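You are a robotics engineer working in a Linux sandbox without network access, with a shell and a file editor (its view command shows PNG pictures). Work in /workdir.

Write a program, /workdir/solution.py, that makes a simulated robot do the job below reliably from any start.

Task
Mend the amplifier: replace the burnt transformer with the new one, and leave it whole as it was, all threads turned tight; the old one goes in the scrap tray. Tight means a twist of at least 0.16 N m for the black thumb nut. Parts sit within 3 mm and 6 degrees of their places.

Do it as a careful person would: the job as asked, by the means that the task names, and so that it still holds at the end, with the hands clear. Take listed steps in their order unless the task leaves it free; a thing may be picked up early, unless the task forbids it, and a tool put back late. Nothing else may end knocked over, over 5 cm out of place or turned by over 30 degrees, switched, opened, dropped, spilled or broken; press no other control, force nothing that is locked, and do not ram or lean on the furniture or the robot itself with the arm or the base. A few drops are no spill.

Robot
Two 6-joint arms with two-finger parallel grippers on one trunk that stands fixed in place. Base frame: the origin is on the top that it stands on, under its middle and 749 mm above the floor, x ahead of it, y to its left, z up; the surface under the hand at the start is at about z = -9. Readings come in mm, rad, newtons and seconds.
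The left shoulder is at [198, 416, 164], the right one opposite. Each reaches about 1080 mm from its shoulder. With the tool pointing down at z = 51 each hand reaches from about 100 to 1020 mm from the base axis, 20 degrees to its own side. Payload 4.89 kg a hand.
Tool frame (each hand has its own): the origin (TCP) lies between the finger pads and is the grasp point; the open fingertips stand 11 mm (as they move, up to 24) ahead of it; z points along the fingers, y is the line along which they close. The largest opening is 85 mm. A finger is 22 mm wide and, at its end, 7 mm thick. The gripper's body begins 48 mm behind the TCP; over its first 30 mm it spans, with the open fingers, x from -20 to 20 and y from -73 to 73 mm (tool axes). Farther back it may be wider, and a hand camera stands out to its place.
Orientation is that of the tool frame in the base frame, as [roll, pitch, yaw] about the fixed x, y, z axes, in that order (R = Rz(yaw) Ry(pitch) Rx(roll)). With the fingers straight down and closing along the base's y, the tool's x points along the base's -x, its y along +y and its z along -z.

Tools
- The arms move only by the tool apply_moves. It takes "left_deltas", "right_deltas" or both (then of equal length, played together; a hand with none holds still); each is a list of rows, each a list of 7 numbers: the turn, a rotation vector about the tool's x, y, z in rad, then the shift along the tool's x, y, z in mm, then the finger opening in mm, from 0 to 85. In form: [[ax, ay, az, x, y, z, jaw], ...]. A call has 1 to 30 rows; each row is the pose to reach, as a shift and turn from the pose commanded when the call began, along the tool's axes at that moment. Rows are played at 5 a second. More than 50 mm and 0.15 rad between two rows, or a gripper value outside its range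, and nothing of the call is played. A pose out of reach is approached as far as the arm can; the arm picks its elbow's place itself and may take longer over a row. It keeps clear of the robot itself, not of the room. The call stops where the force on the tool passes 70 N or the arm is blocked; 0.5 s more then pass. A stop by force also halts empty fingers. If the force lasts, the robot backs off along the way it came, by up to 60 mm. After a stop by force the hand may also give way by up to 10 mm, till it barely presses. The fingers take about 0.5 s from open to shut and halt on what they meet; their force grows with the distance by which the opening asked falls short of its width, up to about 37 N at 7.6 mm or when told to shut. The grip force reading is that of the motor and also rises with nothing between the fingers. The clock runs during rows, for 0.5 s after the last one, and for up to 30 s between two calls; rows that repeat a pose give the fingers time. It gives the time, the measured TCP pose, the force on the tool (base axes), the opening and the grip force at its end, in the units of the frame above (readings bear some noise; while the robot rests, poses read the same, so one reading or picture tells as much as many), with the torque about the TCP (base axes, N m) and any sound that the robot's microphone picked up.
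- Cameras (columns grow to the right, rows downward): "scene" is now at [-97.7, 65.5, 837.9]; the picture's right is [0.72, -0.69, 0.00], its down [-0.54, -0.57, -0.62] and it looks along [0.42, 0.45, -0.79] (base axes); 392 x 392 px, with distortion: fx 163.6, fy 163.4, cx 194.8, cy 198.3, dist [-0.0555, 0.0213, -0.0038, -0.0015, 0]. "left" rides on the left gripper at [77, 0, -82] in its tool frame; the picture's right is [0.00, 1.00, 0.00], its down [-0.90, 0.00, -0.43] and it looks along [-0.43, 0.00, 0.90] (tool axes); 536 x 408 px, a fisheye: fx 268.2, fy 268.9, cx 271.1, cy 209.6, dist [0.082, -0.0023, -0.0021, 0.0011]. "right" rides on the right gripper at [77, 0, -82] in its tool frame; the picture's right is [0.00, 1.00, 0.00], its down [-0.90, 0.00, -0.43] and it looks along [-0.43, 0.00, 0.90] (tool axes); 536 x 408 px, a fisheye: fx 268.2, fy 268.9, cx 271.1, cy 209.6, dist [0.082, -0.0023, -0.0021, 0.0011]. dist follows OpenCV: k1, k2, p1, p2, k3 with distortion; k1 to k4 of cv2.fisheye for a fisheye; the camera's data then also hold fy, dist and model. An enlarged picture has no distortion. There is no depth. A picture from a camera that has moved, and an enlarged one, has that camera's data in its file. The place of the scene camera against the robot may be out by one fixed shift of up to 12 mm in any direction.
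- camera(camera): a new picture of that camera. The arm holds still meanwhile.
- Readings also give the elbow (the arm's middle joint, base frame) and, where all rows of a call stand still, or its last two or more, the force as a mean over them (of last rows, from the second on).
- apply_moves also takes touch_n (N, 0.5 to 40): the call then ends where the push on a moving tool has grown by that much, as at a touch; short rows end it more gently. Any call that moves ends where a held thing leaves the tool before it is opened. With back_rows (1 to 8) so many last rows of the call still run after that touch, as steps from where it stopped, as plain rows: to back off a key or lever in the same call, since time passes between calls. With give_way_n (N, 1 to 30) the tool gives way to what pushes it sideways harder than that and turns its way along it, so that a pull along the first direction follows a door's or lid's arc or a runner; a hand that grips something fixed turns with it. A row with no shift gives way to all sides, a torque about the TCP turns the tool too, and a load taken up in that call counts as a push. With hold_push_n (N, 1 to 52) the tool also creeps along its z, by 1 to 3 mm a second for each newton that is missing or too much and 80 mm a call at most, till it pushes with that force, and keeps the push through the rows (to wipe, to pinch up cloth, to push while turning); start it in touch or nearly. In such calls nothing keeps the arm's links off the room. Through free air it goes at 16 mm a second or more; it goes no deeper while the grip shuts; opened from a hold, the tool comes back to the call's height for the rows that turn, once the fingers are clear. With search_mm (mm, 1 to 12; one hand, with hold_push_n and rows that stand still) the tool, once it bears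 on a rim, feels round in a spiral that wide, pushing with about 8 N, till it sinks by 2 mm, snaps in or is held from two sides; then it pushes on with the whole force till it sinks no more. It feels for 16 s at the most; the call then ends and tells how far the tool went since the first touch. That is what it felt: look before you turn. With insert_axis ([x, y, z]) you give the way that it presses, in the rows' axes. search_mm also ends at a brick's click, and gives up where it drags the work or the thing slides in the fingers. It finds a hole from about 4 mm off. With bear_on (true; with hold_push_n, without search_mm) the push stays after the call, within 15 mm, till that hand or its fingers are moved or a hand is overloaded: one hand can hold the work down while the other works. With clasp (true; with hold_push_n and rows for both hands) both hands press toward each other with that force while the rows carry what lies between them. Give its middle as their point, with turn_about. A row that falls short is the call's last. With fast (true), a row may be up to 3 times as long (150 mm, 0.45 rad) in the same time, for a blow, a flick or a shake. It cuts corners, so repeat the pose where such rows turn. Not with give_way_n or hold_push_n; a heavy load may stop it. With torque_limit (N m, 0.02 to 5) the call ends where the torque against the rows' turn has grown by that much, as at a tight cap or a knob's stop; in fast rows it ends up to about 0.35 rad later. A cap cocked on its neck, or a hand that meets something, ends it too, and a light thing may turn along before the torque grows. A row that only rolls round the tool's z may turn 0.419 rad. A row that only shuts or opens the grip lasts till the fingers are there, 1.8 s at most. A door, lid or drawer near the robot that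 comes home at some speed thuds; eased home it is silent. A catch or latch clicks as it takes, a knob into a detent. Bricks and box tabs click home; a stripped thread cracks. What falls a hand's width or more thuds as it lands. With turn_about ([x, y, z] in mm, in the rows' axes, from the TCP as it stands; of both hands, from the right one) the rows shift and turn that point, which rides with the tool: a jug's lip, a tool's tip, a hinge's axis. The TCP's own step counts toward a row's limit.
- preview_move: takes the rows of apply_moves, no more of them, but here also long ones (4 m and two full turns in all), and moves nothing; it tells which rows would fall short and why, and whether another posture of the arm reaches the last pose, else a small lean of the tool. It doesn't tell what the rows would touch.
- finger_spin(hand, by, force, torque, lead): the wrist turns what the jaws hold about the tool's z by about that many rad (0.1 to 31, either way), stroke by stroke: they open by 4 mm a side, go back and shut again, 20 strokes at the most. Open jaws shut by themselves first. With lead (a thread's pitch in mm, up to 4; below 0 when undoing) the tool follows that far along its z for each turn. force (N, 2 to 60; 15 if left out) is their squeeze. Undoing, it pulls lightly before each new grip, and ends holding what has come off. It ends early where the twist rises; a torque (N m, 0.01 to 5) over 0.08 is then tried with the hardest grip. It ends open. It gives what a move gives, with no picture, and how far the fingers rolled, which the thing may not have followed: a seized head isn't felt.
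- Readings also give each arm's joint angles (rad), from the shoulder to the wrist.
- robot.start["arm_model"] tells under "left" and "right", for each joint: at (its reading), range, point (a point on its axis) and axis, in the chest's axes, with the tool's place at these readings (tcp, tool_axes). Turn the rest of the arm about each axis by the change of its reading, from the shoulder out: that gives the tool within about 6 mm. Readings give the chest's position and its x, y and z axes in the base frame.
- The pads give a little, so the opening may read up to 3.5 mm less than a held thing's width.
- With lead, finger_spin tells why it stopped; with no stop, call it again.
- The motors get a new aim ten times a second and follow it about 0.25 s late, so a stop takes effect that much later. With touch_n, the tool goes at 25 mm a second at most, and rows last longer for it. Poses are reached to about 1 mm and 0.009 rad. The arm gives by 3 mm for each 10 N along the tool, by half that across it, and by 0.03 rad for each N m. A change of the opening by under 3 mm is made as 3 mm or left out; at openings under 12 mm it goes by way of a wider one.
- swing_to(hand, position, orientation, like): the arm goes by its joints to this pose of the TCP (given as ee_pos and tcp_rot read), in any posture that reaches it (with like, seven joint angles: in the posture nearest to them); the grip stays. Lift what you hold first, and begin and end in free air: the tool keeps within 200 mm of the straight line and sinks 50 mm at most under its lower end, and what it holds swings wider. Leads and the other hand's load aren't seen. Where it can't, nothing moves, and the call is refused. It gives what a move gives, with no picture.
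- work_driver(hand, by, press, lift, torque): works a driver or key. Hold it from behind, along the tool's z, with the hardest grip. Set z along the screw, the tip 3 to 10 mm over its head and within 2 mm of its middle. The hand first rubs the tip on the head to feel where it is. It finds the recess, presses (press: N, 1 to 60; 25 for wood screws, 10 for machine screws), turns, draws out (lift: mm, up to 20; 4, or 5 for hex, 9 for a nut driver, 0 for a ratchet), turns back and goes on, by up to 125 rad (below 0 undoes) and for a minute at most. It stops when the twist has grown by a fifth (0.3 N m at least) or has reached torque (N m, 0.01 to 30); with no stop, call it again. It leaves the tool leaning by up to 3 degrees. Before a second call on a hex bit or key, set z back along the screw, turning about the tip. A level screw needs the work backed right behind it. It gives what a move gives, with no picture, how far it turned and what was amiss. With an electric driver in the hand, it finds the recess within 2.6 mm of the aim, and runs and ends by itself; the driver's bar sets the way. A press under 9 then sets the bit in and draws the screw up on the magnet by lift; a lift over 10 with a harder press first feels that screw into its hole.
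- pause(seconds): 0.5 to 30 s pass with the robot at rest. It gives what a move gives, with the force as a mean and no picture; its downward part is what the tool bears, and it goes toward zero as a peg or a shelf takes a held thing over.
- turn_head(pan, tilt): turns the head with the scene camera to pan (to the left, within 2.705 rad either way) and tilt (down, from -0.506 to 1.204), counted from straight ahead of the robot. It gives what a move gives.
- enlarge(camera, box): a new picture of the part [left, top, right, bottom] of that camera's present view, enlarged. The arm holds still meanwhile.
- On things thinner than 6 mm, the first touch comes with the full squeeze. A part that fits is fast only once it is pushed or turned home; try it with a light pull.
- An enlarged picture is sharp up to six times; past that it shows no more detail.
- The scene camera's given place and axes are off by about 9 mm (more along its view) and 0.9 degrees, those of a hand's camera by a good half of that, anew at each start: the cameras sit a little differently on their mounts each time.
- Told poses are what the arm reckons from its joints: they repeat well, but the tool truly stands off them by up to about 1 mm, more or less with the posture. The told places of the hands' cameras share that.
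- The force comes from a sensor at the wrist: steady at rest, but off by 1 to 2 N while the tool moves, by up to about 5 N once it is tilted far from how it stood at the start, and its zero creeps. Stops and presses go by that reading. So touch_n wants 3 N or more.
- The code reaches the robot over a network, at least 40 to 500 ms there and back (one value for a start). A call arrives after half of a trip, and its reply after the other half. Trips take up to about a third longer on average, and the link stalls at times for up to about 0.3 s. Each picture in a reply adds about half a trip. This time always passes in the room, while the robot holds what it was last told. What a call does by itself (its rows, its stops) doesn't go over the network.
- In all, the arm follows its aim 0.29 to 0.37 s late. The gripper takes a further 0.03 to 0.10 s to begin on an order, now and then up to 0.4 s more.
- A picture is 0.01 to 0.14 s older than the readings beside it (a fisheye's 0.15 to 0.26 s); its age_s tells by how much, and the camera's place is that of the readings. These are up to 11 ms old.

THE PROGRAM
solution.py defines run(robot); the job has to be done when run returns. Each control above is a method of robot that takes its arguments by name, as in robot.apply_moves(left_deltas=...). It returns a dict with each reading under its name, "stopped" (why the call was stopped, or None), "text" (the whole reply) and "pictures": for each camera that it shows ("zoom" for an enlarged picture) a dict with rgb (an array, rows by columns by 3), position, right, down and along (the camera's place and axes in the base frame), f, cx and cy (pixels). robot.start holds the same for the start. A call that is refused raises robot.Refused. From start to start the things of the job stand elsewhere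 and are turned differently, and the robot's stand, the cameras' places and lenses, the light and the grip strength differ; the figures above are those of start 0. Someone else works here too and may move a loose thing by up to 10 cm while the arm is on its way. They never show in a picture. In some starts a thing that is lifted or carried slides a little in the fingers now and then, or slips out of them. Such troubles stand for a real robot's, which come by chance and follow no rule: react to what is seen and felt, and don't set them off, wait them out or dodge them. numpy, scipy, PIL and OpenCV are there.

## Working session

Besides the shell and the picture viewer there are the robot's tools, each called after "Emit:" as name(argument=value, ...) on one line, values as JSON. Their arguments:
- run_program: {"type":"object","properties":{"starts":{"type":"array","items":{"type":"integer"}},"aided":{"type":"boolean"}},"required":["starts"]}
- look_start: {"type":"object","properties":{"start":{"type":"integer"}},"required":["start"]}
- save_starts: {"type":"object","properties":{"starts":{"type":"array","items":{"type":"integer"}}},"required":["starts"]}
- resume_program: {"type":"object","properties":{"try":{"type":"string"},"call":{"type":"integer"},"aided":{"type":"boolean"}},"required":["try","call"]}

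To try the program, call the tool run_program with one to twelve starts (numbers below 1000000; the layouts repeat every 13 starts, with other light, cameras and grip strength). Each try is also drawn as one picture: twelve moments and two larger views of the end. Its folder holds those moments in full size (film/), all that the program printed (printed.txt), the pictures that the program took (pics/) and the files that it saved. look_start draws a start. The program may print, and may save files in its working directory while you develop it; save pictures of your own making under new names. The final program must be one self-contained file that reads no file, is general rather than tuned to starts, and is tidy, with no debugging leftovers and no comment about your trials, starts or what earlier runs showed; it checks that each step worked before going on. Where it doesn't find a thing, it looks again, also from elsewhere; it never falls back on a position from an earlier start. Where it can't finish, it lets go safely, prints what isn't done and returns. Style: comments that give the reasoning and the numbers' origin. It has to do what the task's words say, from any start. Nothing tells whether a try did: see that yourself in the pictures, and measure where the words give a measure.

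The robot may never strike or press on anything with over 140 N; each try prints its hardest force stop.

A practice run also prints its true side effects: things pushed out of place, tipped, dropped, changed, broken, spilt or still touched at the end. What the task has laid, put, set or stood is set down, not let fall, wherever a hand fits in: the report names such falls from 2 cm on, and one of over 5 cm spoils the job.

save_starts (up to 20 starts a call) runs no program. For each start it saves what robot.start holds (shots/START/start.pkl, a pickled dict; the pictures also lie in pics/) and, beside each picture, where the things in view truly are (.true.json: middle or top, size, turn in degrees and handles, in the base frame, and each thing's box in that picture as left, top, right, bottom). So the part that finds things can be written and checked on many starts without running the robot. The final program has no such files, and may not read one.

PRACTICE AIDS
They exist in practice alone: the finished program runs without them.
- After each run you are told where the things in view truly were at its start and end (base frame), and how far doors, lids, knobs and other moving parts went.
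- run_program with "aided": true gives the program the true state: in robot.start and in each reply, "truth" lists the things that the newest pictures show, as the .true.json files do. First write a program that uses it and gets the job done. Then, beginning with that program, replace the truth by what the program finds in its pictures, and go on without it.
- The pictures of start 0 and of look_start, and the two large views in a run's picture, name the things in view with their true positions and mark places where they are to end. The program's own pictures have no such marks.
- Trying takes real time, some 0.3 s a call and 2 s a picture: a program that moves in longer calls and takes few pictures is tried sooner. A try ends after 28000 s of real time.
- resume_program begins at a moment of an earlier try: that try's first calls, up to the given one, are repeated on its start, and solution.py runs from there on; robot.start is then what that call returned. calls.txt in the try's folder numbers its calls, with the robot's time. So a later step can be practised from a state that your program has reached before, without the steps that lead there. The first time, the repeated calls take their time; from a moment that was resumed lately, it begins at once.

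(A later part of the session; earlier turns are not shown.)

```bash
cd /workdir && wc -l src/* && cat src/1_geometry.py src/2_vision.py
```

```text
  276 src/1_geometry.py
  289 src/2_vision.py
  109 src/3_arm.py
  236 src/4_scene.py
  739 src/5_job.py
 1649 total
"""Mend the amplifier: swap its burnt transformer for the new one.

The transformer sits on a stud, under a clamp disc and a thumb nut, with its plug
in a socket. The left hand takes nut and disc off and parks them on the bench, sets
the burnt transformer down in the scrap tray, and builds the stack up again with the
new one. Things are found by fitting their edges to the hand camera's pictures, anew
before each grip and each setting down, since they may have been moved or have slid.

Lengths are in mm and angles in rad, in the base frame unless something else is said.
"""
from functools import partial
from itertools import product

import cv2
import numpy as np
from scipy.optimize import least_squares
from scipy.spatial.transform import Rotation

# ---------------------------------------------------------------- geometry

UP = np.array([0.0, 0.0, 1.0])
FLAT = np.array([1.0, 1.0, 0.0])


def norm(v):
    return np.linalg.norm(v, axis=-1)


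def unit(v):
    return v / (norm(v)[..., None] + 1e-12)


def heading(angle):
    return np.stack([np.cos(angle), np.sin(angle), 0.0 * angle], axis=-1)


CIRCLE = heading(np.arange(36) * np.pi / 18)


def bearing(v):
    return np.arctan2(v[1], v[0])


def wrap(angle):
    return (angle + np.pi) % (2 * np.pi) - np.pi


def turn(vector):
    return Rotation.from_rotvec(vector).as_matrix()


def down(yaw, lean=0.0):
    """Fingers down, the camera facing along `yaw`, the wrist leaning that way by `lean`."""
    return turn(yaw * UP) @ turn([0, np.pi + lean, 0])


class Pose:
    """A place and a set of axes."""

    def __init__(self, p, R=None):
        self.p = np.array(p, float)
        self.R = np.eye(3) if R is None else R

    def __mul__(self, other):
        return Pose(self.p + self.R @ other.p, self.R @ other.R)

    def __add__(self, shift):
        return Pose(self.p + shift, self.R)

    def inverse(self):
        return Pose(-self.p @ self.R, self.R.T)

    def outward(self, points):
        return points @ self.R.T + self.p

    def inward(self, points):
        return (points - self.p) @ self.R

    def at_height(self, z):
        return Pose(self.p * FLAT + z * UP, self.R)

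    def levelled(self):
        """The nearest pose with its z axis plumb, either way up."""
        return Pose(self.p, turn(self.yaw * UP) @ turn([np.pi * (self.axis[2] < 0), 0, 0]))

    @property
    def axis(self):
        return self.R[:, 2]

    @property
    def yaw(self):
        return bearing(self.R[:, 0])

    @property
    def tilt(self):
        return np.arccos(np.clip(self.R[2, 2], -1, 1))


class Shape:
    """A thing as rings and drums round its z axis, boxes and lines.

    Rings (radius, z) and lines (from, to) are edges that show in a picture. Drums
    (radius, foot, top) and boxes (corner, corner) hide what lies behind them, and
    walls are the drums whose sides show as an outline.
    """

    def __init__(self, rings=(), lines=(), walls=(), drums=(), boxes=()):
        self.rings = np.reshape(rings, (-1, 2)).astype(float)
        self.lines = np.reshape(lines, (-1, 2, 3)).astype(float)
        self.walls = np.reshape(walls, (-1, 3)).astype(float)
        self.drums = np.reshape(drums, (-1, 3)).astype(float)
        self.boxes = np.reshape(boxes, (-1, 2, 3)).astype(float)

    def __add__(self, other):
        return Shape(**{key: np.concatenate([value, vars(other)[key]])
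                        for key, value in vars(self).items()})

    def raised(self, z):
        return Shape(self.rings + [0, z], self.lines + z * UP, self.walls + [0, z, z],
                     self.drums + [0, z, z], self.boxes + z * UP)

    def round(self):
        """The edges that look the same however the thing is turned about its axis."""
        return Shape(self.rings, (), self.walls, self.drums)

    def straight(self):
        """The edges that tell how it is turned."""
        return Shape((), self.lines, (), [*self.walls, *self.drums], self.boxes)

    def corners(self):
        """Points that span the shape."""
        rims = [radius * CIRCLE + z * UP for radius, *ends in [*self.walls, *self.drums] for z in ends]
        return np.concatenate(rims + [list(product(*box.T)) for box in self.boxes])

    def edges(self, eye, spacing):
        """Points along the edges that can be seen from `eye`, and their directions."""
        points, ways = [], []
        for radius, z in self.rings:
            angles = np.linspace(0, 2 * np.pi, int(2 * np.pi * (radius + 4) / spacing), False)
            points.append(radius * heading(angles) + z * UP)
            ways.append(heading(angles + np.pi / 2))
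        lines = list(self.lines)
        for radius, foot, top in self.walls:
            if norm(eye[:2]) > radius + 0.15 * abs(eye[2]):
                for side in (-1, 1):
                    rim = radius * heading(bearing(eye) + side * np.arccos(radius / norm(eye[:2])))
                    lines.append((rim + foot * UP, rim + top * UP))
        for start, end in lines:
            count = int(1.5 * norm(end - start) / spacing) + 1
            points.append(start + np.outer((np.arange(count) + 1) / (count + 1), end - start))
            ways.append(np.tile(unit(end - start), (count, 1)))
        points, ways = np.concatenate(points), np.concatenate(ways)
        seen = ~self.hides(points, eye, -0.1)
        return points[seen], ways[seen]

    def hides(self, points, eye, margin):
        """Which points lie behind the shape, grown by `margin`, as seen from `eye`."""
        rays = eye - points + 1e-9
        hidden = np.zeros(len(points), bool)
        nearest = -(points * rays)[:, :2].sum(1) / (rays[:, :2] ** 2).sum(1)
        for radius, foot, top in np.concatenate([self.walls, self.drums]):
            ends = (np.array([[foot - margin], [top + margin]]) - points[:, 2]) / rays[:, 2]
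            enter, leave = np.maximum(ends.min(0), 0), np.minimum(ends.max(0), 1)
            closest = points + np.clip(nearest, enter, leave)[:, None] * rays
            # An edge that lies within one of the thing's own drums is that of a recess in its nearer face.
            recess = (margin < 0) & (enter == 0) & (norm(points[:, :2]) < radius + margin)
            recess &= (2 * points[:, 2] > foot + top) == (rays[:, 2] > 0)
            hidden |= (enter < leave) & (norm(closest[:, :2]) < radius + margin) & ~recess
        for low, high in self.boxes:
            ends = (np.array([low - margin, high + margin])[:, None] - points) / rays
            hidden |= np.maximum(ends.min(0).max(1), 0) < np.minimum(ends.max(0).min(1), 1)
        return hidden

    def distance(self, points):
        """How far each point is from the shape; below 0 inside it."""
        gaps = [np.maximum(low - points, points - high) for low, high in self.boxes]
        for radius, foot, top in np.concatenate([self.walls, self.drums]):
            gaps.append(np.c_[norm(points[:, :2]) - radius, foot - points[:, 2], points[:, 2] - top])
        return np.min([norm(np.maximum(gap, 0)) + np.minimum(gap.max(1), 0) for gap in gaps], 0)


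def outline(z, *corners):
    return [((*start, z), (*end, z)) for start, end in zip(corners, corners[1:])]


# The parts at scale 1, as triangulated from close pictures. z counts from a part's foot
# and x points to the plug. They share one scale, which the program measures.
NUT = Shape(rings=[(12.7, 12.8), (11.8, 13.7), (3.3, 13.7), (12.7, 5.5), (11.8, 4.7), (6.4, 4.7), (6.1, 0), (4.2, 0)],
            walls=[(12.7, 5.5, 12.8), (6.4, 0.6, 4.7)], drums=[(11.8, 4.7, 13.7), (5.8, 0, 0.6)])
DISC = Shape(rings=[(21.2, 7.7), (20.4, 8.7), (3.6, 8.7), (21.2, 3.7), (20.3, 0), (4.8, 0)],
             walls=[(21.2, 3.7, 7.7)], drums=[(20.4, 7.7, 8.7), (20.3, 0, 3.7)])
TRANSFORMER = Shape(
    rings=[(27.9, 23.2), (24.1, 27.1), (13.45, 27.1), (10.9, 25.5), (3.8, 25.5),
           (27.9, 3.7), (24.1, 0), (13.45, 0), (10.9, 1.6), (3.8, 1.6)],
    walls=[(27.9, 3.7, 23.2)], drums=[(24.1, 0, 27.1)],
    lines=outline(14.1, (36.9, -8.5), (50.4, -8.5), (50.4, 8.5), (36.9, 8.5), (36.9, -8.5))  # plug
    + outline(12, (29, -5.6), (36, -5.6)) + outline(12, (29, 5.6), (36, 5.6)),               # wires
    boxes=[((36.9, -8.5, 1), (50.4, 8.5, 14.1)), ((27, -5.6, 11), (37, 5.6, 12))])
# The chassis counts from the seat: the middle of the pad that the transformer rests on.
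STUD_TIP, FLOOR, FEET = 42.3, -2.0, -9.6
CHASSIS_MIDDLE = np.array([45.0, 0.0, 8.0])
CHASSIS = Shape(
    rings=[(25.8, 0), (2, STUD_TIP)], walls=[(3, 0, STUD_TIP - 1)],
    lines=outline(7.7, (35.9, -12.2), (53.8, -12.2), (53.8, 12.2), (35.9, 12.2))             # socket
    + outline(7.9, (35.9, -10.4), (51.7, -10.4), (51.7, 10.4), (35.9, 10.4))
    + outline(-1, (68.5, -55), (68.5, -12)) + outline(-1, (68.5, 12), (68.5, 55)),           # board
    boxes=[((36, -12.2, FLOOR), (53.8, 12.2, 7.7)),                                          # socket
           ((-62, -81, FEET), (167, -77, 31)), ((-62, 74, FEET), (167, 77, 31)),             # panels
           ((-63, -81, FEET), (-60, 77, 8)), ((164, -81, FEET), (167, 77, 8)),               # end walls
           ((-62, -81, FEET), (167, 77, FLOOR)), ((55, -97, 0), (152, -80, 26)),             # floor, knobs
           ((78, 37, 0), (152, 58, 33)), ((95, 6, 0), (138, 24, 31))])                       # fins, capacitors


def fingertip(opening):
    """How far the fingertips stand ahead of the TCP: they swing forward as they shut."""
    return float(np.interp(opening, [0, 27, 45, 60, 73, 85], [24, 23.3, 21, 18, 15, 11]))


def gripper_shape(opening):
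    """Pads, finger links and palm in the tool frame, for what they hide from the camera."""
    inner, tip = opening / 2, fingertip(opening)
    boxes = [((-38, -45, -120), (38, 45, -66))]
    for x, y, z in ((11, (inner, inner + 8), (tip - 38, tip)),
                    (8, (inner, inner + 16), (tip - 50, tip - 12)),
                    (17, (inner + 3, inner + 32), (-80, tip - 38))):
        boxes += [((-x, y[0], z[0]), (x, y[1], z[1])), ((-x, -y[1], z[0]), (x, -y[0], z[1]))]
    return Shape(boxes=boxes)


def gripper_balls(opening, shut):
    """Balls (x, y, z, radius) round the hand while it closes from `opening` to `shut`."""
    y, tip = opening / 2, fingertip(shut)
    finger = np.array([(-7, y + 4, tip - 4, 4), (7, y + 4, tip - 4, 4), (0, y + 5, tip - 22, 12),
                       (0, y + 12, tip - 55, 21), (0, 50, -65, 24)])
    palm_camera_wrist = [(0, 0, -100, 45), (85, 0, -95, 32), (0, 0, -170, 50), (0, 0, -242, 70)]
    return np.concatenate([finger, finger * [1, -1, 1, 1], palm_camera_wrist])


class Body:
    """A shape of some scale at some pose, and how well a picture agreed with that."""

    def __init__(self, shape, pose, scale=1.0, score=0.0):
        self.shape, self.pose, self.scale, self.score = shape, pose, scale, score

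    def shaped(self, shape):
        return Body(shape, self.pose, self.scale, self.score)

    def posed(self, pose):
        return Body(self.shape, pose, self.scale, self.score)

    def resting(self, spot):
        """A copy, turned as it is, with its middle over the spot and its lowest point at that height."""
        low, high = self.bounds()
        return self.posed(self.pose + (spot - (low + high) / 2 * FLAT - low * UP))

    def bounds(self):
        points = self.outward(self.shape.corners())
        return points.min(0), points.max(0)

    def spun(self, degrees):
        """Copies turned about the body's own axis."""
        return [self.posed(Pose(self.pose.p, self.pose.R @ turn(angle * UP))) for angle in np.radians(degrees)]

    def outward(self, points):
        return self.pose.outward(np.asarray(points) * self.scale)

    def inward(self, points):
        return self.pose.inward(points) / self.scale

    def hides(self, points, eye, margin):
        return self.shape.hides(self.inward(points), self.inward(eye), margin)

    def distance(self, points):
        return self.shape.distance(self.inward(points)) * self.scale


# ---------------------------------------------------------------- vision

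CAMERA = Pose([77, 0, -82], np.array([[0, -0.903, -0.43], [1, 0, 0], [0, -0.43, 0.903]]))
MOUNT_SPREAD = np.repeat([5.0, 0.01], 3)    # a hand camera is about 5 mm and half a degree off
NUDGES = (-3, -1.5, 0, 1.5, 3)              # degrees: the edges of a socket's wall lie 2.3 apart
SURE = 0.5      # a thing agrees with its picture by 0.7 or so, chance edges by 0.3


class Hitch(Exception):
    """A step didn't work out, and may after a fresh look."""


def sample(image, pixels):
    grid = np.asarray(pixels, np.float32)
    if grid.ndim == 2:
        return sample(image, grid[:, None])[:, 0]
    return cv2.remap(image, grid, None, cv2.INTER_LINEAR, borderMode=cv2.BORDER_REPLICATE)


def edge_field(image):
    """Each pixel's edge normal as a complex number of twice its angle and of size 0 to 1.

    Doubling the angle makes light-on-dark and dark-on-light alike, which the shiny
    disc needs. The size saturates at a change of about 1 % a pixel, just over the grain,
    so that the faint edges of the black parts count as much as bright ones.
    """
    slope = (cv2.Sobel(image, -1, 1, 0) + 1j * cv2.Sobel(image, -1, 0, 1)) / 8
    return ((slope ** 2).mean(2) / ((abs(slope) ** 2).mean(2) + 0.01 ** 2)).astype(np.complex64)


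def level_grid(middle, half, step):
    """A level square of points round `middle`: rows go along y and columns along x."""
    offsets = step * np.arange(-round(half / step), round(half / step) + 1)
    x, y = np.meshgrid(offsets, offsets)
    return np.dstack([x, y, 0 * x]) + middle


class View:
    """One picture of the hand camera.

    `mount` is shared by all views: the shift and turn, in the tool frame, by which the
    camera sits off its told place. `blockers` are the hand and what it holds.
    """

    def __init__(self, picture, tool, mount, blockers):
        self.picture, self.tool, self.mount, self.blockers = picture, tool, mount, blockers
        # In logarithms an edge is as strong in shade as in light; the 20 damps dark grain.
        self.image = cv2.GaussianBlur(np.log(picture["rgb"].astype(np.float32) + 20), (0, 0), 0.8)
        self.field = edge_field(self.image)
        self.bench_tint = None

    @property
    def eye(self):
        return self.picture["position"] + self.tool.R @ self.mount[:3]

    def project(self, points):
        lens = self.picture
        axes = np.column_stack([lens["right"], lens["down"], lens["along"]])
        rays = (points - self.eye) @ (turn(self.tool.R @ self.mount[3:]) @ axes)
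        if lens.get("model") == "fisheye":
            angle = np.arctan2(norm(rays[..., :2]), rays[..., 2])
            radius = angle * np.polyval([*lens["dist"][::-1], 1], np.minimum(angle, 1.4) ** 2)
            plane = unit(rays[..., :2]) * radius[..., None]
        else:
            plane = rays[..., :2] / np.maximum(rays[..., 2:], 1)
        return plane * [lens["f"], lens.get("fy", lens["f"])] + [lens["cx"], lens["cy"]]

    def shows(self, points):
        """Which points lie within the picture and not behind the hand."""
        pixels = self.project(points)
        seen = ((pixels > 3) & (pixels < np.array(self.field.shape[::-1]) - 4)).all(1)
        # Till the mount is measured, the hand may show up to 8 mm off its reckoned outline.
        for body in self.blockers:
            seen &= ~body.hides(points, self.eye, 1.5 if self.mount.any() else 8)
        return seen

    def shown(self, grid):
        """The same for a grid of points; every fourth one is enough to tell."""
        sparse = grid[::4, ::4]
        seen = self.shows(sparse.reshape(-1, 3)).reshape(sparse.shape[:2])
        return np.kron(seen, np.ones((4, 4), bool))[:len(grid), :len(grid)]

    def plan(self, grid):
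        """The picture redrawn on a level grid, as if seen from straight above."""
        pixels_a_step = norm(grid[0, 1] - grid[0, 0]) * self.picture["f"] / (self.eye - grid[0, 0])[2]
        smooth = cv2.GaussianBlur(self.image, (0, 0), 0.5 * min(pixels_a_step, 8))
        return sample(smooth, self.project(grid))

    def tint(self, points):
        """Warmth (red against green) and greenness (green against both others) at the points."""
        rgb = cv2.GaussianBlur(self.picture["rgb"].astype(np.float32), (0, 0), 1.2)
        red, green, blue = np.moveaxis(np.log(sample(rgb, self.project(points)) + 8), -1, 0)
        return np.stack([red - green, green - (red + blue) / 2], axis=-1)

    def edges(self, body, others=()):
        """A body's edge points that this view shows: in its own frame, in pixels, and their normals."""
        local, ways = body.shape.edges(body.inward(self.eye), 1.5)
        points = body.outward(local)
        seen = self.shows(points)
        for other in others:
            if other is not body:
                seen &= ~other.hides(points, self.eye, 0.3)
        pixels = self.project(points)
        along = unit(self.project(body.outward(local + 0.1 * ways)) - pixels)
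        return local[seen], pixels[seen], (along[:, ::-1] * [1, -1])[seen]

    def snap(self, pixels, normals, reach):
        """The strongest edge near each pixel along its normal, and a weight for how clear it is."""
        steps = np.arange(-reach - 1, reach + 1.1, 0.5)
        profile = sample(self.image, pixels[:, None] + steps[:, None] * normals[:, None])
        slope, steps = norm(profile[:, 2:] - profile[:, :-2]), steps[2:-2]
        before, here, after = slope[:, :-2], slope[:, 1:-1], slope[:, 2:]
        peaks = np.where((here >= before) & (here > after), here, 0)
        best = np.arange(len(pixels)), np.argmax(np.sqrt(peaks) * np.exp(-(steps / reach) ** 2), 1)
        bend = np.minimum(before[best] - 2 * here[best] + after[best], -1e-6)
        offset = steps[best[1]] + 0.25 * np.clip((before[best] - after[best]) / bend, -1, 1)
        return pixels + offset[:, None] * normals, peaks[best] ** 2 / (peaks[best] ** 2 + 0.04 ** 2)

    def agreement(self, body, others=(), give=0.0):
        """1 where the picture has all of a body's edges, about 0 where it has only chance ones.

        With `give`, an edge that far beside its place counts too.
        """
        _, pixels, normals = self.edges(body, others)
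        if not len(pixels):
            return 0.0
        reach = round(give * self.picture["f"] / norm(self.eye - body.pose.p))
        pixels = pixels[:, None] + np.arange(-reach, reach + 1)[:, None] * normals[:, None]
        column, row = np.clip(np.round(pixels).astype(int), 0, np.array(self.field.shape[::-1]) - 1).T
        votes = (self.field[row, column] * (normals[:, 0] - 1j * normals[:, 1]) ** 2).real.max(0)
        return votes.sum() / (len(votes) + 15)      # a handful of points proves nothing


def agreement(body, views, others=(), give=0.0):
    return np.mean([view.agreement(body, others, give) for view in views])


def guesses(view, bodies, half, step, count):
    """The places within `half` of the given bodies at which one of them best fits the picture.

    The bodies are one thing in several postures or sizes. Each of its edge points votes
    through the picture as redrawn at that point's height, so perspective is allowed for.
    """
    middle = bodies[0].pose.p * FLAT
    extent = max(norm(body.pose.p * FLAT - middle) + 75 * body.scale for body in bodies)
    size, rim = 2 * round(half / step) + 1, round(extent / step)
    levels, found = {}, []
    for body in bodies:
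        local, ways = body.shape.round().edges(body.inward(view.eye), 3.0)
        points, ways = body.outward(local), ways @ body.pose.R.T
        rays = points - view.eye
        ways = unit((ways - rays * (ways[:, 2] / rays[:, 2])[:, None])[:, :2])
        votes = np.zeros((size, size), np.complex64)
        for point, way in zip(points, ways):
            level = round(point[2] / step)
            if level not in levels:
                grid = level_grid(middle + level * step * UP, (size // 2 + rim) * step, step)
                levels[level] = edge_field(view.plan(grid)) * view.shown(grid)
            column, row = np.round((point - middle)[:2] / step).astype(int) + rim
            votes -= levels[level][row:row + size, column:column + size] * complex(way[0], -way[1]) ** 2
        votes = votes.real / len(points)
        for _ in range(count):
            _, score, _, cell = cv2.minMaxLoc(votes)
            cv2.circle(votes, cell, round(10 / step), -1.0, -1)
            shift = step * (np.array([*cell, size // 2]) - size // 2)
            found.append(Body(body.shape, body.pose + shift, body.scale, score))
    return sorted(found, key=lambda body: -body.score)


def fit(bodies, views, slack, rescale=0.0, remount=False, reach=2.0):
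    """Shift and turn the bodies till their edges lie on those of the pictures.

    `slack` tells how far each may be off along and about its own axes, `rescale` the same
    for their common scale. With `remount` the camera's mount is fitted too. Edges are
    sought within `reach` at first, then ever closer.
    """
    mount, count = views[0].mount, 6 * len(bodies)
    spread = np.r_[np.broadcast_to(slack, (len(bodies), 6)).ravel(), rescale, MOUNT_SPREAD * remount]
    free = spread > 0

    def placed(x):
        change = np.zeros(len(spread))
        change[free] = x * spread[free]
        if remount:
            mount[:] = change[-6:]
        return [Body(body.shape, body.pose * Pose(step[:3], turn(step[3:])), body.scale * (1 + change[count]))
                for body, step in zip(bodies, change[:count].reshape(-1, 6))]

    def misfit(x):
        moved = placed(x)
        gaps = [((view.project(moved[index].outward(local)) - pixels) * normals).sum(1) * weight
                for view, index, local, pixels, normals, weight in matches]
        return np.concatenate([x, *gaps])

    x = np.r_[np.zeros(count + 1), mount][free] / spread[free]
    for within in np.geomspace(reach, 0.5, round(2 + reach)):
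        now, matches = placed(x), []
        for view in views:
            for index, body in enumerate(now):
                local, pixels, normals = view.edges(body, now)
                if len(local):
                    pixels_a_mm = view.picture["f"] / norm(view.eye - body.pose.p)
                    pixels, weight = view.snap(pixels, normals, max(2, round(within * pixels_a_mm)))
                    matches.append((view, index, local, pixels, normals, weight))
        x = least_squares(misfit, x, loss="soft_l1", f_scale=0.5, max_nfev=15).x
    now = placed(x)
    for body in now:
        body.score = agreement(body, views, now)
    return now


def best_fit(starts, views, slack, rescale=0.0, reach=2.0):
    """Fit from several starts, since a fit can catch on an edge next to the right one."""
    fits = [fit([start], views, slack, rescale, reach=reach)[0] for start in starts]
    return max(fits, key=lambda body: body.score)


def find_round(view, bodies, half, slack, rescale=0.0, step=0.7):
    """The best fit of a thing's round edges within `half` of the given postures.

    The edges of the nearest posture have to be right to about `step`.
    """
    shape = bodies[0].shape
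    starts = [guess.shaped(shape.round()) for guess in guesses(view, bodies, half, step, 1)]
    return best_fit(starts[:3 + len(bodies) // 20], [view], [*slack, 0], rescale, 1 + 1.5 * step).shaped(shape)


def find_turn(body, views, slack, rescale=0.0, within=180):
    """Turn a body about its axis, by up to `within` degrees, till its straight edges fit too."""
    shape = body.shape
    if not len(shape.lines):
        return body
    body = max(body.shaped(shape.straight()).spun(np.arange(-within, within, 1.5)),
               key=lambda body: agreement(body, views, give=0.7))
    body = best_fit(body.shaped(shape).spun(NUDGES), views, [*slack, 0.05], rescale)
    # It is only as sure as the weaker of its place and its turn.
    body.score = min(body.score, agreement(body.shaped(shape.straight()), views) + 0.1)
    return body


def triangulate(body, views):
    """Fit a body that was found in the first of two views to both: one alone hardly shows depth or tilt."""
    shape, ray = body.shape, unit(body.pose.p - views[0].eye)
    body = max((body.shaped(shape.round()).posed(body.pose + depth * ray) for depth in range(-14, 15)),
               key=lambda body: agreement(body, views, give=0.5))
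    tilted, = fit([body], views, (*LOOSE, 0))
    flat, = fit([body.posed(body.pose.levelled())], views, (3, 3, 3, 0, 0, 0))
    # A free tilt always fits a little better, so it has to earn its place.
    if tilted.score > flat.score + 0.05:
        return find_turn(tilted.shaped(shape), views, LOOSE)
    return find_turn(flat.shaped(shape), views, LEVEL)


def calibrate(views, stack, nut_height):
    """Fit the camera's mount to close views of the stack from several sides.

    Gives the stack without its nut, and the nut, which may sit short of tight.
    """
    whole = stack.shape + NUT.raised(nut_height)
    marks = np.array([(0, 0, 50), (40, 0, 10), (-20, 25, 25), (-20, -25, 25)])
    seen = []
    for view in views:
        # With the mount unknown the stack may seem up to 12 % nearer or farther than it is.
        ray = stack.outward(nut_height * UP) - view.eye
        depths = [Body(whole, stack.pose + k * ray, stack.scale) for k in np.linspace(-0.12, 0.12, 9)]
        body, = fit(guesses(view, depths, 25, 0.8, 1)[:1], [view], [5, 5, 5, 0.02, 0.02, 0.03])
        if body.score > SURE:
            seen.append((view, view.project(body.outward(marks))))
    if len(seen) < len(views) - 1:
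        raise Hitch("the stack doesn't show in the close pictures")

    def placed(x):
        views[0].mount[:] = x[:6]
        return Body(stack.shape, stack.pose * Pose(x[6:9], turn(x[9] * UP)), stack.scale + x[10])

    def misfit(x):
        points = placed(x).outward(marks)
        gaps = [(view.project(points) - pixels).ravel() for view, pixels in seen]
        return np.concatenate([x[:6] / MOUNT_SPREAD, *gaps])

    stack = placed(least_squares(misfit, np.zeros(11), x_scale="jac").x)
    nut = Body(NUT, stack.pose + nut_height * stack.scale * UP, stack.scale)
    views = [view for view, _ in seen]
    both = fit([stack, nut], views, [(3, 3, 3, 0, 0, 0.05), (3, 3, 3, 0, 0, 0)], 0.03, remount=True)
    if min(view.agreement(both[0], both) for view in views) < SURE:
        raise Hitch("the close pictures of the stack don't agree with each other")
    return both
```

```bash
cd /workdir && cat src/3_arm.py src/4_scene.py
```

```text
# ---------------------------------------------------------------- the arm

WRIST = 242         # from the TCP back to where the wrist's axes meet, by the arm's model
INNER = 290         # nearer to its own base than about 255 the arm can't hold the tool upright
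ROLL_LIMIT = 2.7    # the last joint ends at 3.05 either way


class Arm:
    """Moves of one hand, given as poses in the base frame."""

    def __init__(self, robot, hand):
        self.robot, self.hand, self.reading, self.jaw = robot, hand, robot.start, 85.0
        model = robot.start["arm_model"][hand]
        self.base = np.array(model["point"][0]) * FLAT
        self.offset = (np.array(model["tcp"]) - model["point"][0]) @ model["axis"][1]

    @property
    def pose(self):
        angles = self.reading[self.hand + "_tcp_rot"]
        return Pose(self.reading[self.hand + "_ee_pos"], Rotation.from_euler("xyz", angles).as_matrix())

    @property
    def opening(self):
        return self.reading[self.hand + "_grip_width"]

    @property
    def force(self):
        return np.array(self.reading[self.hand + "_ft_force"], float)

    def outward(self, point):
        return (point - self.base) * FLAT

    def unrolled(self, point, axis):
        """The tool's axes at this place and direction with the last joint at zero."""
        wrist = self.outward(point - WRIST * axis)
        plane = bearing(wrist) - np.arcsin(np.clip(self.offset / norm(wrist), -1, 1))
        x = unit(np.cross(heading(plane + np.pi / 2), axis))
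        return np.column_stack([x, np.cross(axis, x), axis])

    def forearm(self, pose):
        """The place of the first wrist joint, which comes down when the tool leans toward the base."""
        return pose.p - WRIST * pose.axis + 100 * self.unrolled(pose.p, pose.axis)[:, 0]

    def roll(self, pose):
        return bearing(pose.R[:, 0] @ self.unrolled(pose.p, pose.axis))

    def rolled(self, point, axis, roll):
        return Pose(point, self.unrolled(point, axis) @ turn(roll * UP))

    def path(self, start, goal, step):
        """Poses, a row apart, that never cross the last joint's stop or cut in near the base."""
        rolls = self.roll(start), self.roll(goal)
        radii = norm(self.outward(start.p)), norm(self.outward(goal.p))

        def between(t):
            point = start.p + t * (goal.p - start.p)
            out = self.outward(point)
            point = point + unit(out) * max(0, min(INNER, np.interp(t, (0, 1), radii)) - norm(out))
            return self.rolled(point, unit(start.axis + t * (goal.axis - start.axis)),
                               np.interp(t, (0, 1), rolls))

        count = 1
        while True:
            poses = [between(t) for t in np.linspace(0, 1, count + 1)]
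            longest = max(max(norm(b.p - a.p) / step, Rotation.from_matrix(a.R.T @ b.R).magnitude() / 0.14)
                          for a, b in zip(poses, poses[1:]))
            if longest <= 1 or count > 300:
                return poses[1:]
            count = max(count + 1, int(count * longest))

    def rows(self, poses):
        steps = [self.pose.inverse() * pose for pose in poses]
        rows = [np.r_[Rotation.from_matrix(step.R).as_rotvec(), step.p, self.jaw].tolist() for step in steps]
        return {self.hand + "_deltas": rows}

    def play(self, poses, **options):
        """One call; gives why it stopped, or None."""
        self.reading = self.robot.apply_moves(**self.rows(poses), **options)
        return self.reading["stopped"]

    def move(self, goal, step=40, **options):
        # Calls of 20 rows turn by less than half a circle. Each is planned from where the last one ended.
        for _ in range(len(self.path(self.pose, goal, step)) // 18 + 2):
            poses = self.path(self.pose, goal, step)
            if self.play(poses[:20], **options) or len(poses) <= 20:
                break
        return self.reading["stopped"]

    def reaches(self, waypoints):
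        poses = []
        for start, goal in zip([self.pose, *waypoints], waypoints):
            leg = self.path(start, goal, 50)
            poses += leg[::-(len(leg) // 8 + 1)][::-1]
        return "every row is in reach" in self.robot.preview_move(**self.rows(poses))["text"]

    def grip(self, opening):
        self.jaw = float(np.clip(opening, 0, 85))
        self.play([self.pose] * 3)

    def rest(self):
        """Let the arm come to rest: it trails a move, and a picture is 0.2 s older than its readings."""
        self.reading = self.robot.pause(seconds=0.5)

    def spin(self, **options):
        self.reading = self.robot.finger_spin(hand=self.hand, **options)
        self.jaw = min(self.opening, 85.0)
        return self.reading["stopped"] or ""


# ---------------------------------------------------------------- what is where

HIGH = 310          # the TCP's height for looking round: the leaflet stands under 290 tall
STRAIGHT = 0.44     # the tool's lean at which its camera looks straight down
CELL = 4            # the bench map's grain
TRAY_WALL, TRAY_FLOOR = 25, 4
LOOSE = (3, 3, 3, 0.1, 0.1)     # slack of a fit: for a part that may lie anyhow,
LEVEL = (3, 3, 0, 0, 0)         # and for a thing that stands flat at a known height


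class Unfinished(Exception):
    """The job can't be carried on."""


class Part:
    """One of the loose parts; sizes are at scale 1.

    The jaws read `width` on it. `band` is the height of the middle of its rim, `bite` that
    of the fingertips in a grip, and `level` that of its foot over the seat when built in.
    """

    def __init__(self, name, shape, width, band, bite, level, orange=False):
        self.name, self.shape, self.orange = name, shape, orange
        self.width, self.band, self.bite, self.level = width, band, bite, level
        self.height = shape.rings[:, 1].max()
        self.keyed = len(shape.lines) > 0
        self.pose, self.fallen = None, False

    def turned_over(self, body):
        return body.posed(body.pose * Pose(2 * self.band * body.scale * UP, turn([np.pi, 0, 0])))

    def matches(self, view, body):
        """Check by its colours what edges can't tell: which transformer it is, or which side of the disc."""
        eye = body.inward(view.eye)
        if len(view.edges(body)[0]) < 0.5 * len(body.shape.edges(eye, 1.5)[0]):
            return False    # a mostly hidden body fits any stray edge
        if np.sin(body.pose.tilt) > 0.5:
            return True     # only the part that fell can lie so, and its face is in shade
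        underside = eye[2] < self.band
        face = self.height * (not underside) * UP
        if self.keyed:      # the new winding is warmer than its hub by 0.45 or more, the burnt one by 0.1
            winding, hub = (view.tint(body.outward(radius * CIRCLE + face))[:, 0] for radius in (22, 7.5))
            return (np.percentile(winding, 70) - np.median(hub) > 0.25) == self.orange
        if self.shape is DISC and self.fallen:      # its steel is as bright as what is round it, its rubber 0.6 less
            shade = sample(view.image, view.project(body.outward(12 * CIRCLE + face)))
            return (np.percentile(view.image, 75) - np.median(shade) > 0.3) == underside
        return True

    def measure(self, body, views):
        """Fit it to two close views, either way up if it may have turned over. Gives the body, or None."""
        bodies = [triangulate(start, views) for start in [body, self.turned_over(body)][:1 + self.fallen]]
        bodies = [body for body in bodies if body.score > SURE and self.matches(views[0], body)]
        # The way up that accounts for more of the picture's edges, beyond what chance gives, is the right one.
        return max(bodies, key=lambda body: (body.score - 0.3) * len(views[0].edges(body)[0]), default=None)


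class Scene:
    """The things on the bench as last seen."""

    def __init__(self, base):
        self.base = base
        self.old = Part("burnt transformer", TRANSFORMER, 55.7, 13.5, 3.0, 0)
        self.new = Part("new transformer", TRANSFORMER, 55.7, 13.5, 3.0, 0, orange=True)
        self.disc = Part("clamp disc", DISC, 41.5, 5.7, 1.2, 27.1)
        self.nut = Part("thumb nut", NUT, 24.9, 9.2, 3.0, 35.6)
        self.parts = [self.old, self.new, self.disc, self.nut]
        self.stack = [self.old, self.disc, self.nut]    # what is known to sit on the stud
        self.scale, self.bench = 1.0, -5.0              # first guesses, till both are measured
        self.seat = self.tray = self.room = self.headroom = self.untouched = None
        self.wide_views = []

    def body(self, part):
        return Body(part.shape, part.pose, self.scale)

    def assembly(self, parts):
        """The chassis with these parts on its stud, each at its own height where that is known."""
        return sum((part.shape.raised(self.seat.inward(part.pose.p)[2] / self.scale if part.pose else part.level)
                    for part in parts), CHASSIS)

    def home(self, part):
        return self.seat + part.level * self.scale * UP

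    def on_stud(self, part):
        return norm(self.seat.inward(part.pose.p)[:2]) < 6 and part.pose.tilt < 0.5

    def loose(self, part):
        return [self.body(other) for other in self.parts if other is not part and other.pose]

    def others(self, part):
        """Everything that has been found, but for this part."""
        chassis = [Body(CHASSIS, self.seat, self.scale)] if self.seat else []
        return self.loose(part) + chassis + [self.tray] * bool(self.tray)

    def tint(self, view, points):
        """Warmth and greenness against the bench's in the same wide view: the colour cast varies.

        Most of what lies in front of the arm is bare bench; once there is a map, it tells where.
        """
        if view.bench_tint is None:
            spots = self.grid()[::3, ::3].reshape(-1, 3)
            spots = spots[self.workable(spots, 450) & view.shows(spots)]
            if self.room is not None and (self.mapped(self.room, spots) > 15).sum() > 50:
                spots = spots[self.mapped(self.room, spots) > 15]
            view.bench_tint = np.median(view.tint(spots), 0) if len(spots) else self.wide_views[0].bench_tint
        return np.moveaxis(view.tint(points) - view.bench_tint, -1, 0)

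    def bare(self, view, points):
        warmth, greenness = self.tint(view, points)
        return warmth - greenness < 0.18    # shadows on the bench stay under this, grey things are 0.3 up

    def red(self, view, points):
        warmth, greenness = self.tint(view, points)
        return (warmth > 0.5) & (greenness < -0.22)     # orange and brown are less than 0.2 short of green

    def grid(self):
        return level_grid(self.base + [250, 0, self.bench], 600, CELL)

    def workable(self, points, reach=750):
        """Which points lie where this job's things can be: before the left arm, clear of its base."""
        out = (points - self.base) * FLAT
        return (out[..., 0] > -60) & (norm(out) > 120) & (norm(out) < reach) & (points[..., 1] > -150)

    def map_bench(self):
        """Map how far each spot is from anything but bare bench, and from anything unknown.

        What is neither bench nor one of the job's things is taken to be tall, as the leaflet is.
        """
        grid = self.grid()
        points = grid.reshape(-1, 3)
        bare, known = np.zeros(grid.shape[:2], bool), norm((grid - self.base) * FLAT) < 220
        for view in self.wide_views:
            bare |= self.bare(view, grid) & view.shown(grid)
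            for body in self.others(None):
                known |= body.hides(points, view.eye, 12).reshape(bare.shape)
        bare = cv2.medianBlur(bare.astype(np.uint8), 5)
        low = cv2.medianBlur(bare | known, 11)
        self.room, self.headroom = (CELL * cv2.distanceTransform(free, cv2.DIST_L2, 5) for free in (bare, low))

    def mapped(self, chart, points):
        return sample(chart, (points - self.grid()[0, 0])[:, :2] / CELL)

    def clearance(self, tool, opening, part):
        """The least gaps from the hand, about to close on a part, to known and to unknown things."""
        balls = gripper_balls(opening, part.width * self.scale)
        middles, radii = tool.outward(balls[:, :3]), balls[:, 3]
        heights = middles[:, 2] - self.bench
        known = np.min([body.distance(middles) for body in self.others(part)] + [heights + 2], 0)
        unknown = self.mapped(self.headroom, middles) + 0.3 * heights   # the leaflet slopes back that much
        return (known - radii).min(), (unknown - radii).min()

    def free_spots(self, part):
        """Bare spots to park a part at, close by and within upright reach, best first."""
        points = self.grid()[::2, ::2].reshape(-1, 3)
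        room = np.min([self.mapped(self.room, points)] + [body.distance(points) for body in self.others(part)], 0)
        radius = norm((points - self.base) * FLAT)
        cost = (norm(points - part.pose.p) + 10 * np.maximum(0, 45 + part.width / 2 - room)
                + 5 * np.maximum(0, 110 - self.mapped(self.headroom, points))
                + 3 * abs(radius - np.clip(radius, INNER + 30, 520)))
        for _ in range(4):
            spot = points[np.argmin(cost)]
            cost[norm(points - spot) < 70] = np.inf
            yield spot

    def postures(self, part, place):
        """The ways a part may lie at a place: on the bench, in the tray or chassis, or on the stud."""
        levels = [self.bench, self.bench + TRAY_FLOOR, self.seat.p[2] + FLOOR, self.home(part).p[2]]
        return [Body(part.shape, Pose(place).at_height(level), self.scale) for level in levels]

    def toppled(self, part, place, apart):
        """Postures with the part's axis every way, about `apart` from each other."""
        bodies = []
        for tilt in np.linspace(np.pi, 0, round(np.pi / apart), False):
            for yaw in np.linspace(0, 2 * np.pi, int(2 * np.pi * np.sin(tilt) / apart) + 1, False):
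                body = Body(part.shape, Pose(place, turn(tilt * heading(yaw))), self.scale)
                pose = body.shaped(part.shape.round()).resting(place * FLAT + (self.bench + 8) * UP).pose
                bodies.append(body.posed(pose))
        return bodies

    def identify(self, part, view, place):
        """Fit a part near a place in a view from high up, however it lies."""
        postures = self.postures(part, place) + (self.toppled(part, place, 0.25) if part.fallen else [])
        body = find_round(view, postures, 28, LOOSE, step=max(1, part.width / 30 * part.fallen))
        return body if part.matches(view, body) else None

    def changes(self, part, view):
        """Places in and round the chassis that look different from how they did at first."""
        step, first, first_seat = 1.5, *self.untouched
        local = level_grid(CHASSIS_MIDDLE, 170, step)
        grid = self.seat.outward(local)
        now, then = view.plan(grid), first.plan(first_seat.outward(local))
        counted = view.shown(grid)
        now -= np.median((now - then)[counted], 0)      # exposure and colour cast differ
        for body in [Body(TRANSFORMER, self.seat, self.scale), *self.loose(part)]:
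            counted &= ~body.hides(grid.reshape(-1, 3), view.eye, 2).reshape(counted.shape)
        # Against the neighbouring cells too, so that an edge that has crept a little doesn't count.
        change = np.maximum(now - cv2.dilate(then, None), cv2.erode(then, None) - now).max(2)
        change = cv2.GaussianBlur(np.clip(change / 0.3, 0, 1) * counted, (0, 0), part.width / 4 / step)
        for _ in range(3):
            _, strength, _, cell = cv2.minMaxLoc(change)
            cv2.circle(change, cell, round(0.7 * part.width / step), 0, -1)
            if strength > 0.15:     # the steel disc on the steel floor still gives 0.25
                yield grid[cell[::-1]]

    def is_part(self, part, view, body):
        """Whether a body that fits a wide view's edges could be the part by its colour too."""
        points = body.outward(0.4 * part.width * CIRCLE + part.band * UP)
        warm = np.percentile(self.tint(view, points)[0], 75) > 0.35     # grey is up to 0.3 warmer than the bench
        return self.bare(view, points).mean() < 0.5 and (warm or not part.orange)

    def is_chassis(self, view, body):
        """Whether the grey floor of the chassis lies round a body that fits the seat's edges."""
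        points = body.outward(45 * CIRCLE)
        return self.bare(view, points).mean() < 0.3 and self.red(view, points).mean() < 0.3

    def parked(self, part):
        return part.pose.tilt < 0.1 and abs(part.pose.p[2] - self.bench) < 3

    def seated(self, part):
        """Whether it is in its place, with a margin to the 3 mm and 6 degrees that the task allows."""
        off = self.home(part).inverse() * part.pose
        return norm(off.p) < 2.5 and max(off.tilt, abs(off.yaw) * part.keyed) < 0.08

    def in_tray(self, part):
        half = self.tray.shape.boxes.max((0, 1))
        inside = (abs(self.tray.inward(part.pose.p)[:2]) < half[:2] - 0.45 * part.width).all()
        return inside and abs(np.sin(part.pose.tilt)) < 0.15


def tray_body(middle, yaw, length, width):
    x, y = length / 2, width / 2
    walls = [((-x, -y, 0), (x, y, TRAY_FLOOR)),
             ((-x, -y, 0), (6 - x, y, TRAY_WALL)), ((x - 6, -y, 0), (x, y, TRAY_WALL)),
             ((-x, -y, 0), (x, 6 - y, TRAY_WALL)), ((-x, y - 6, 0), (x, y, TRAY_WALL))]
    return Body(Shape(boxes=walls), Pose(middle, turn(yaw * UP)))
```

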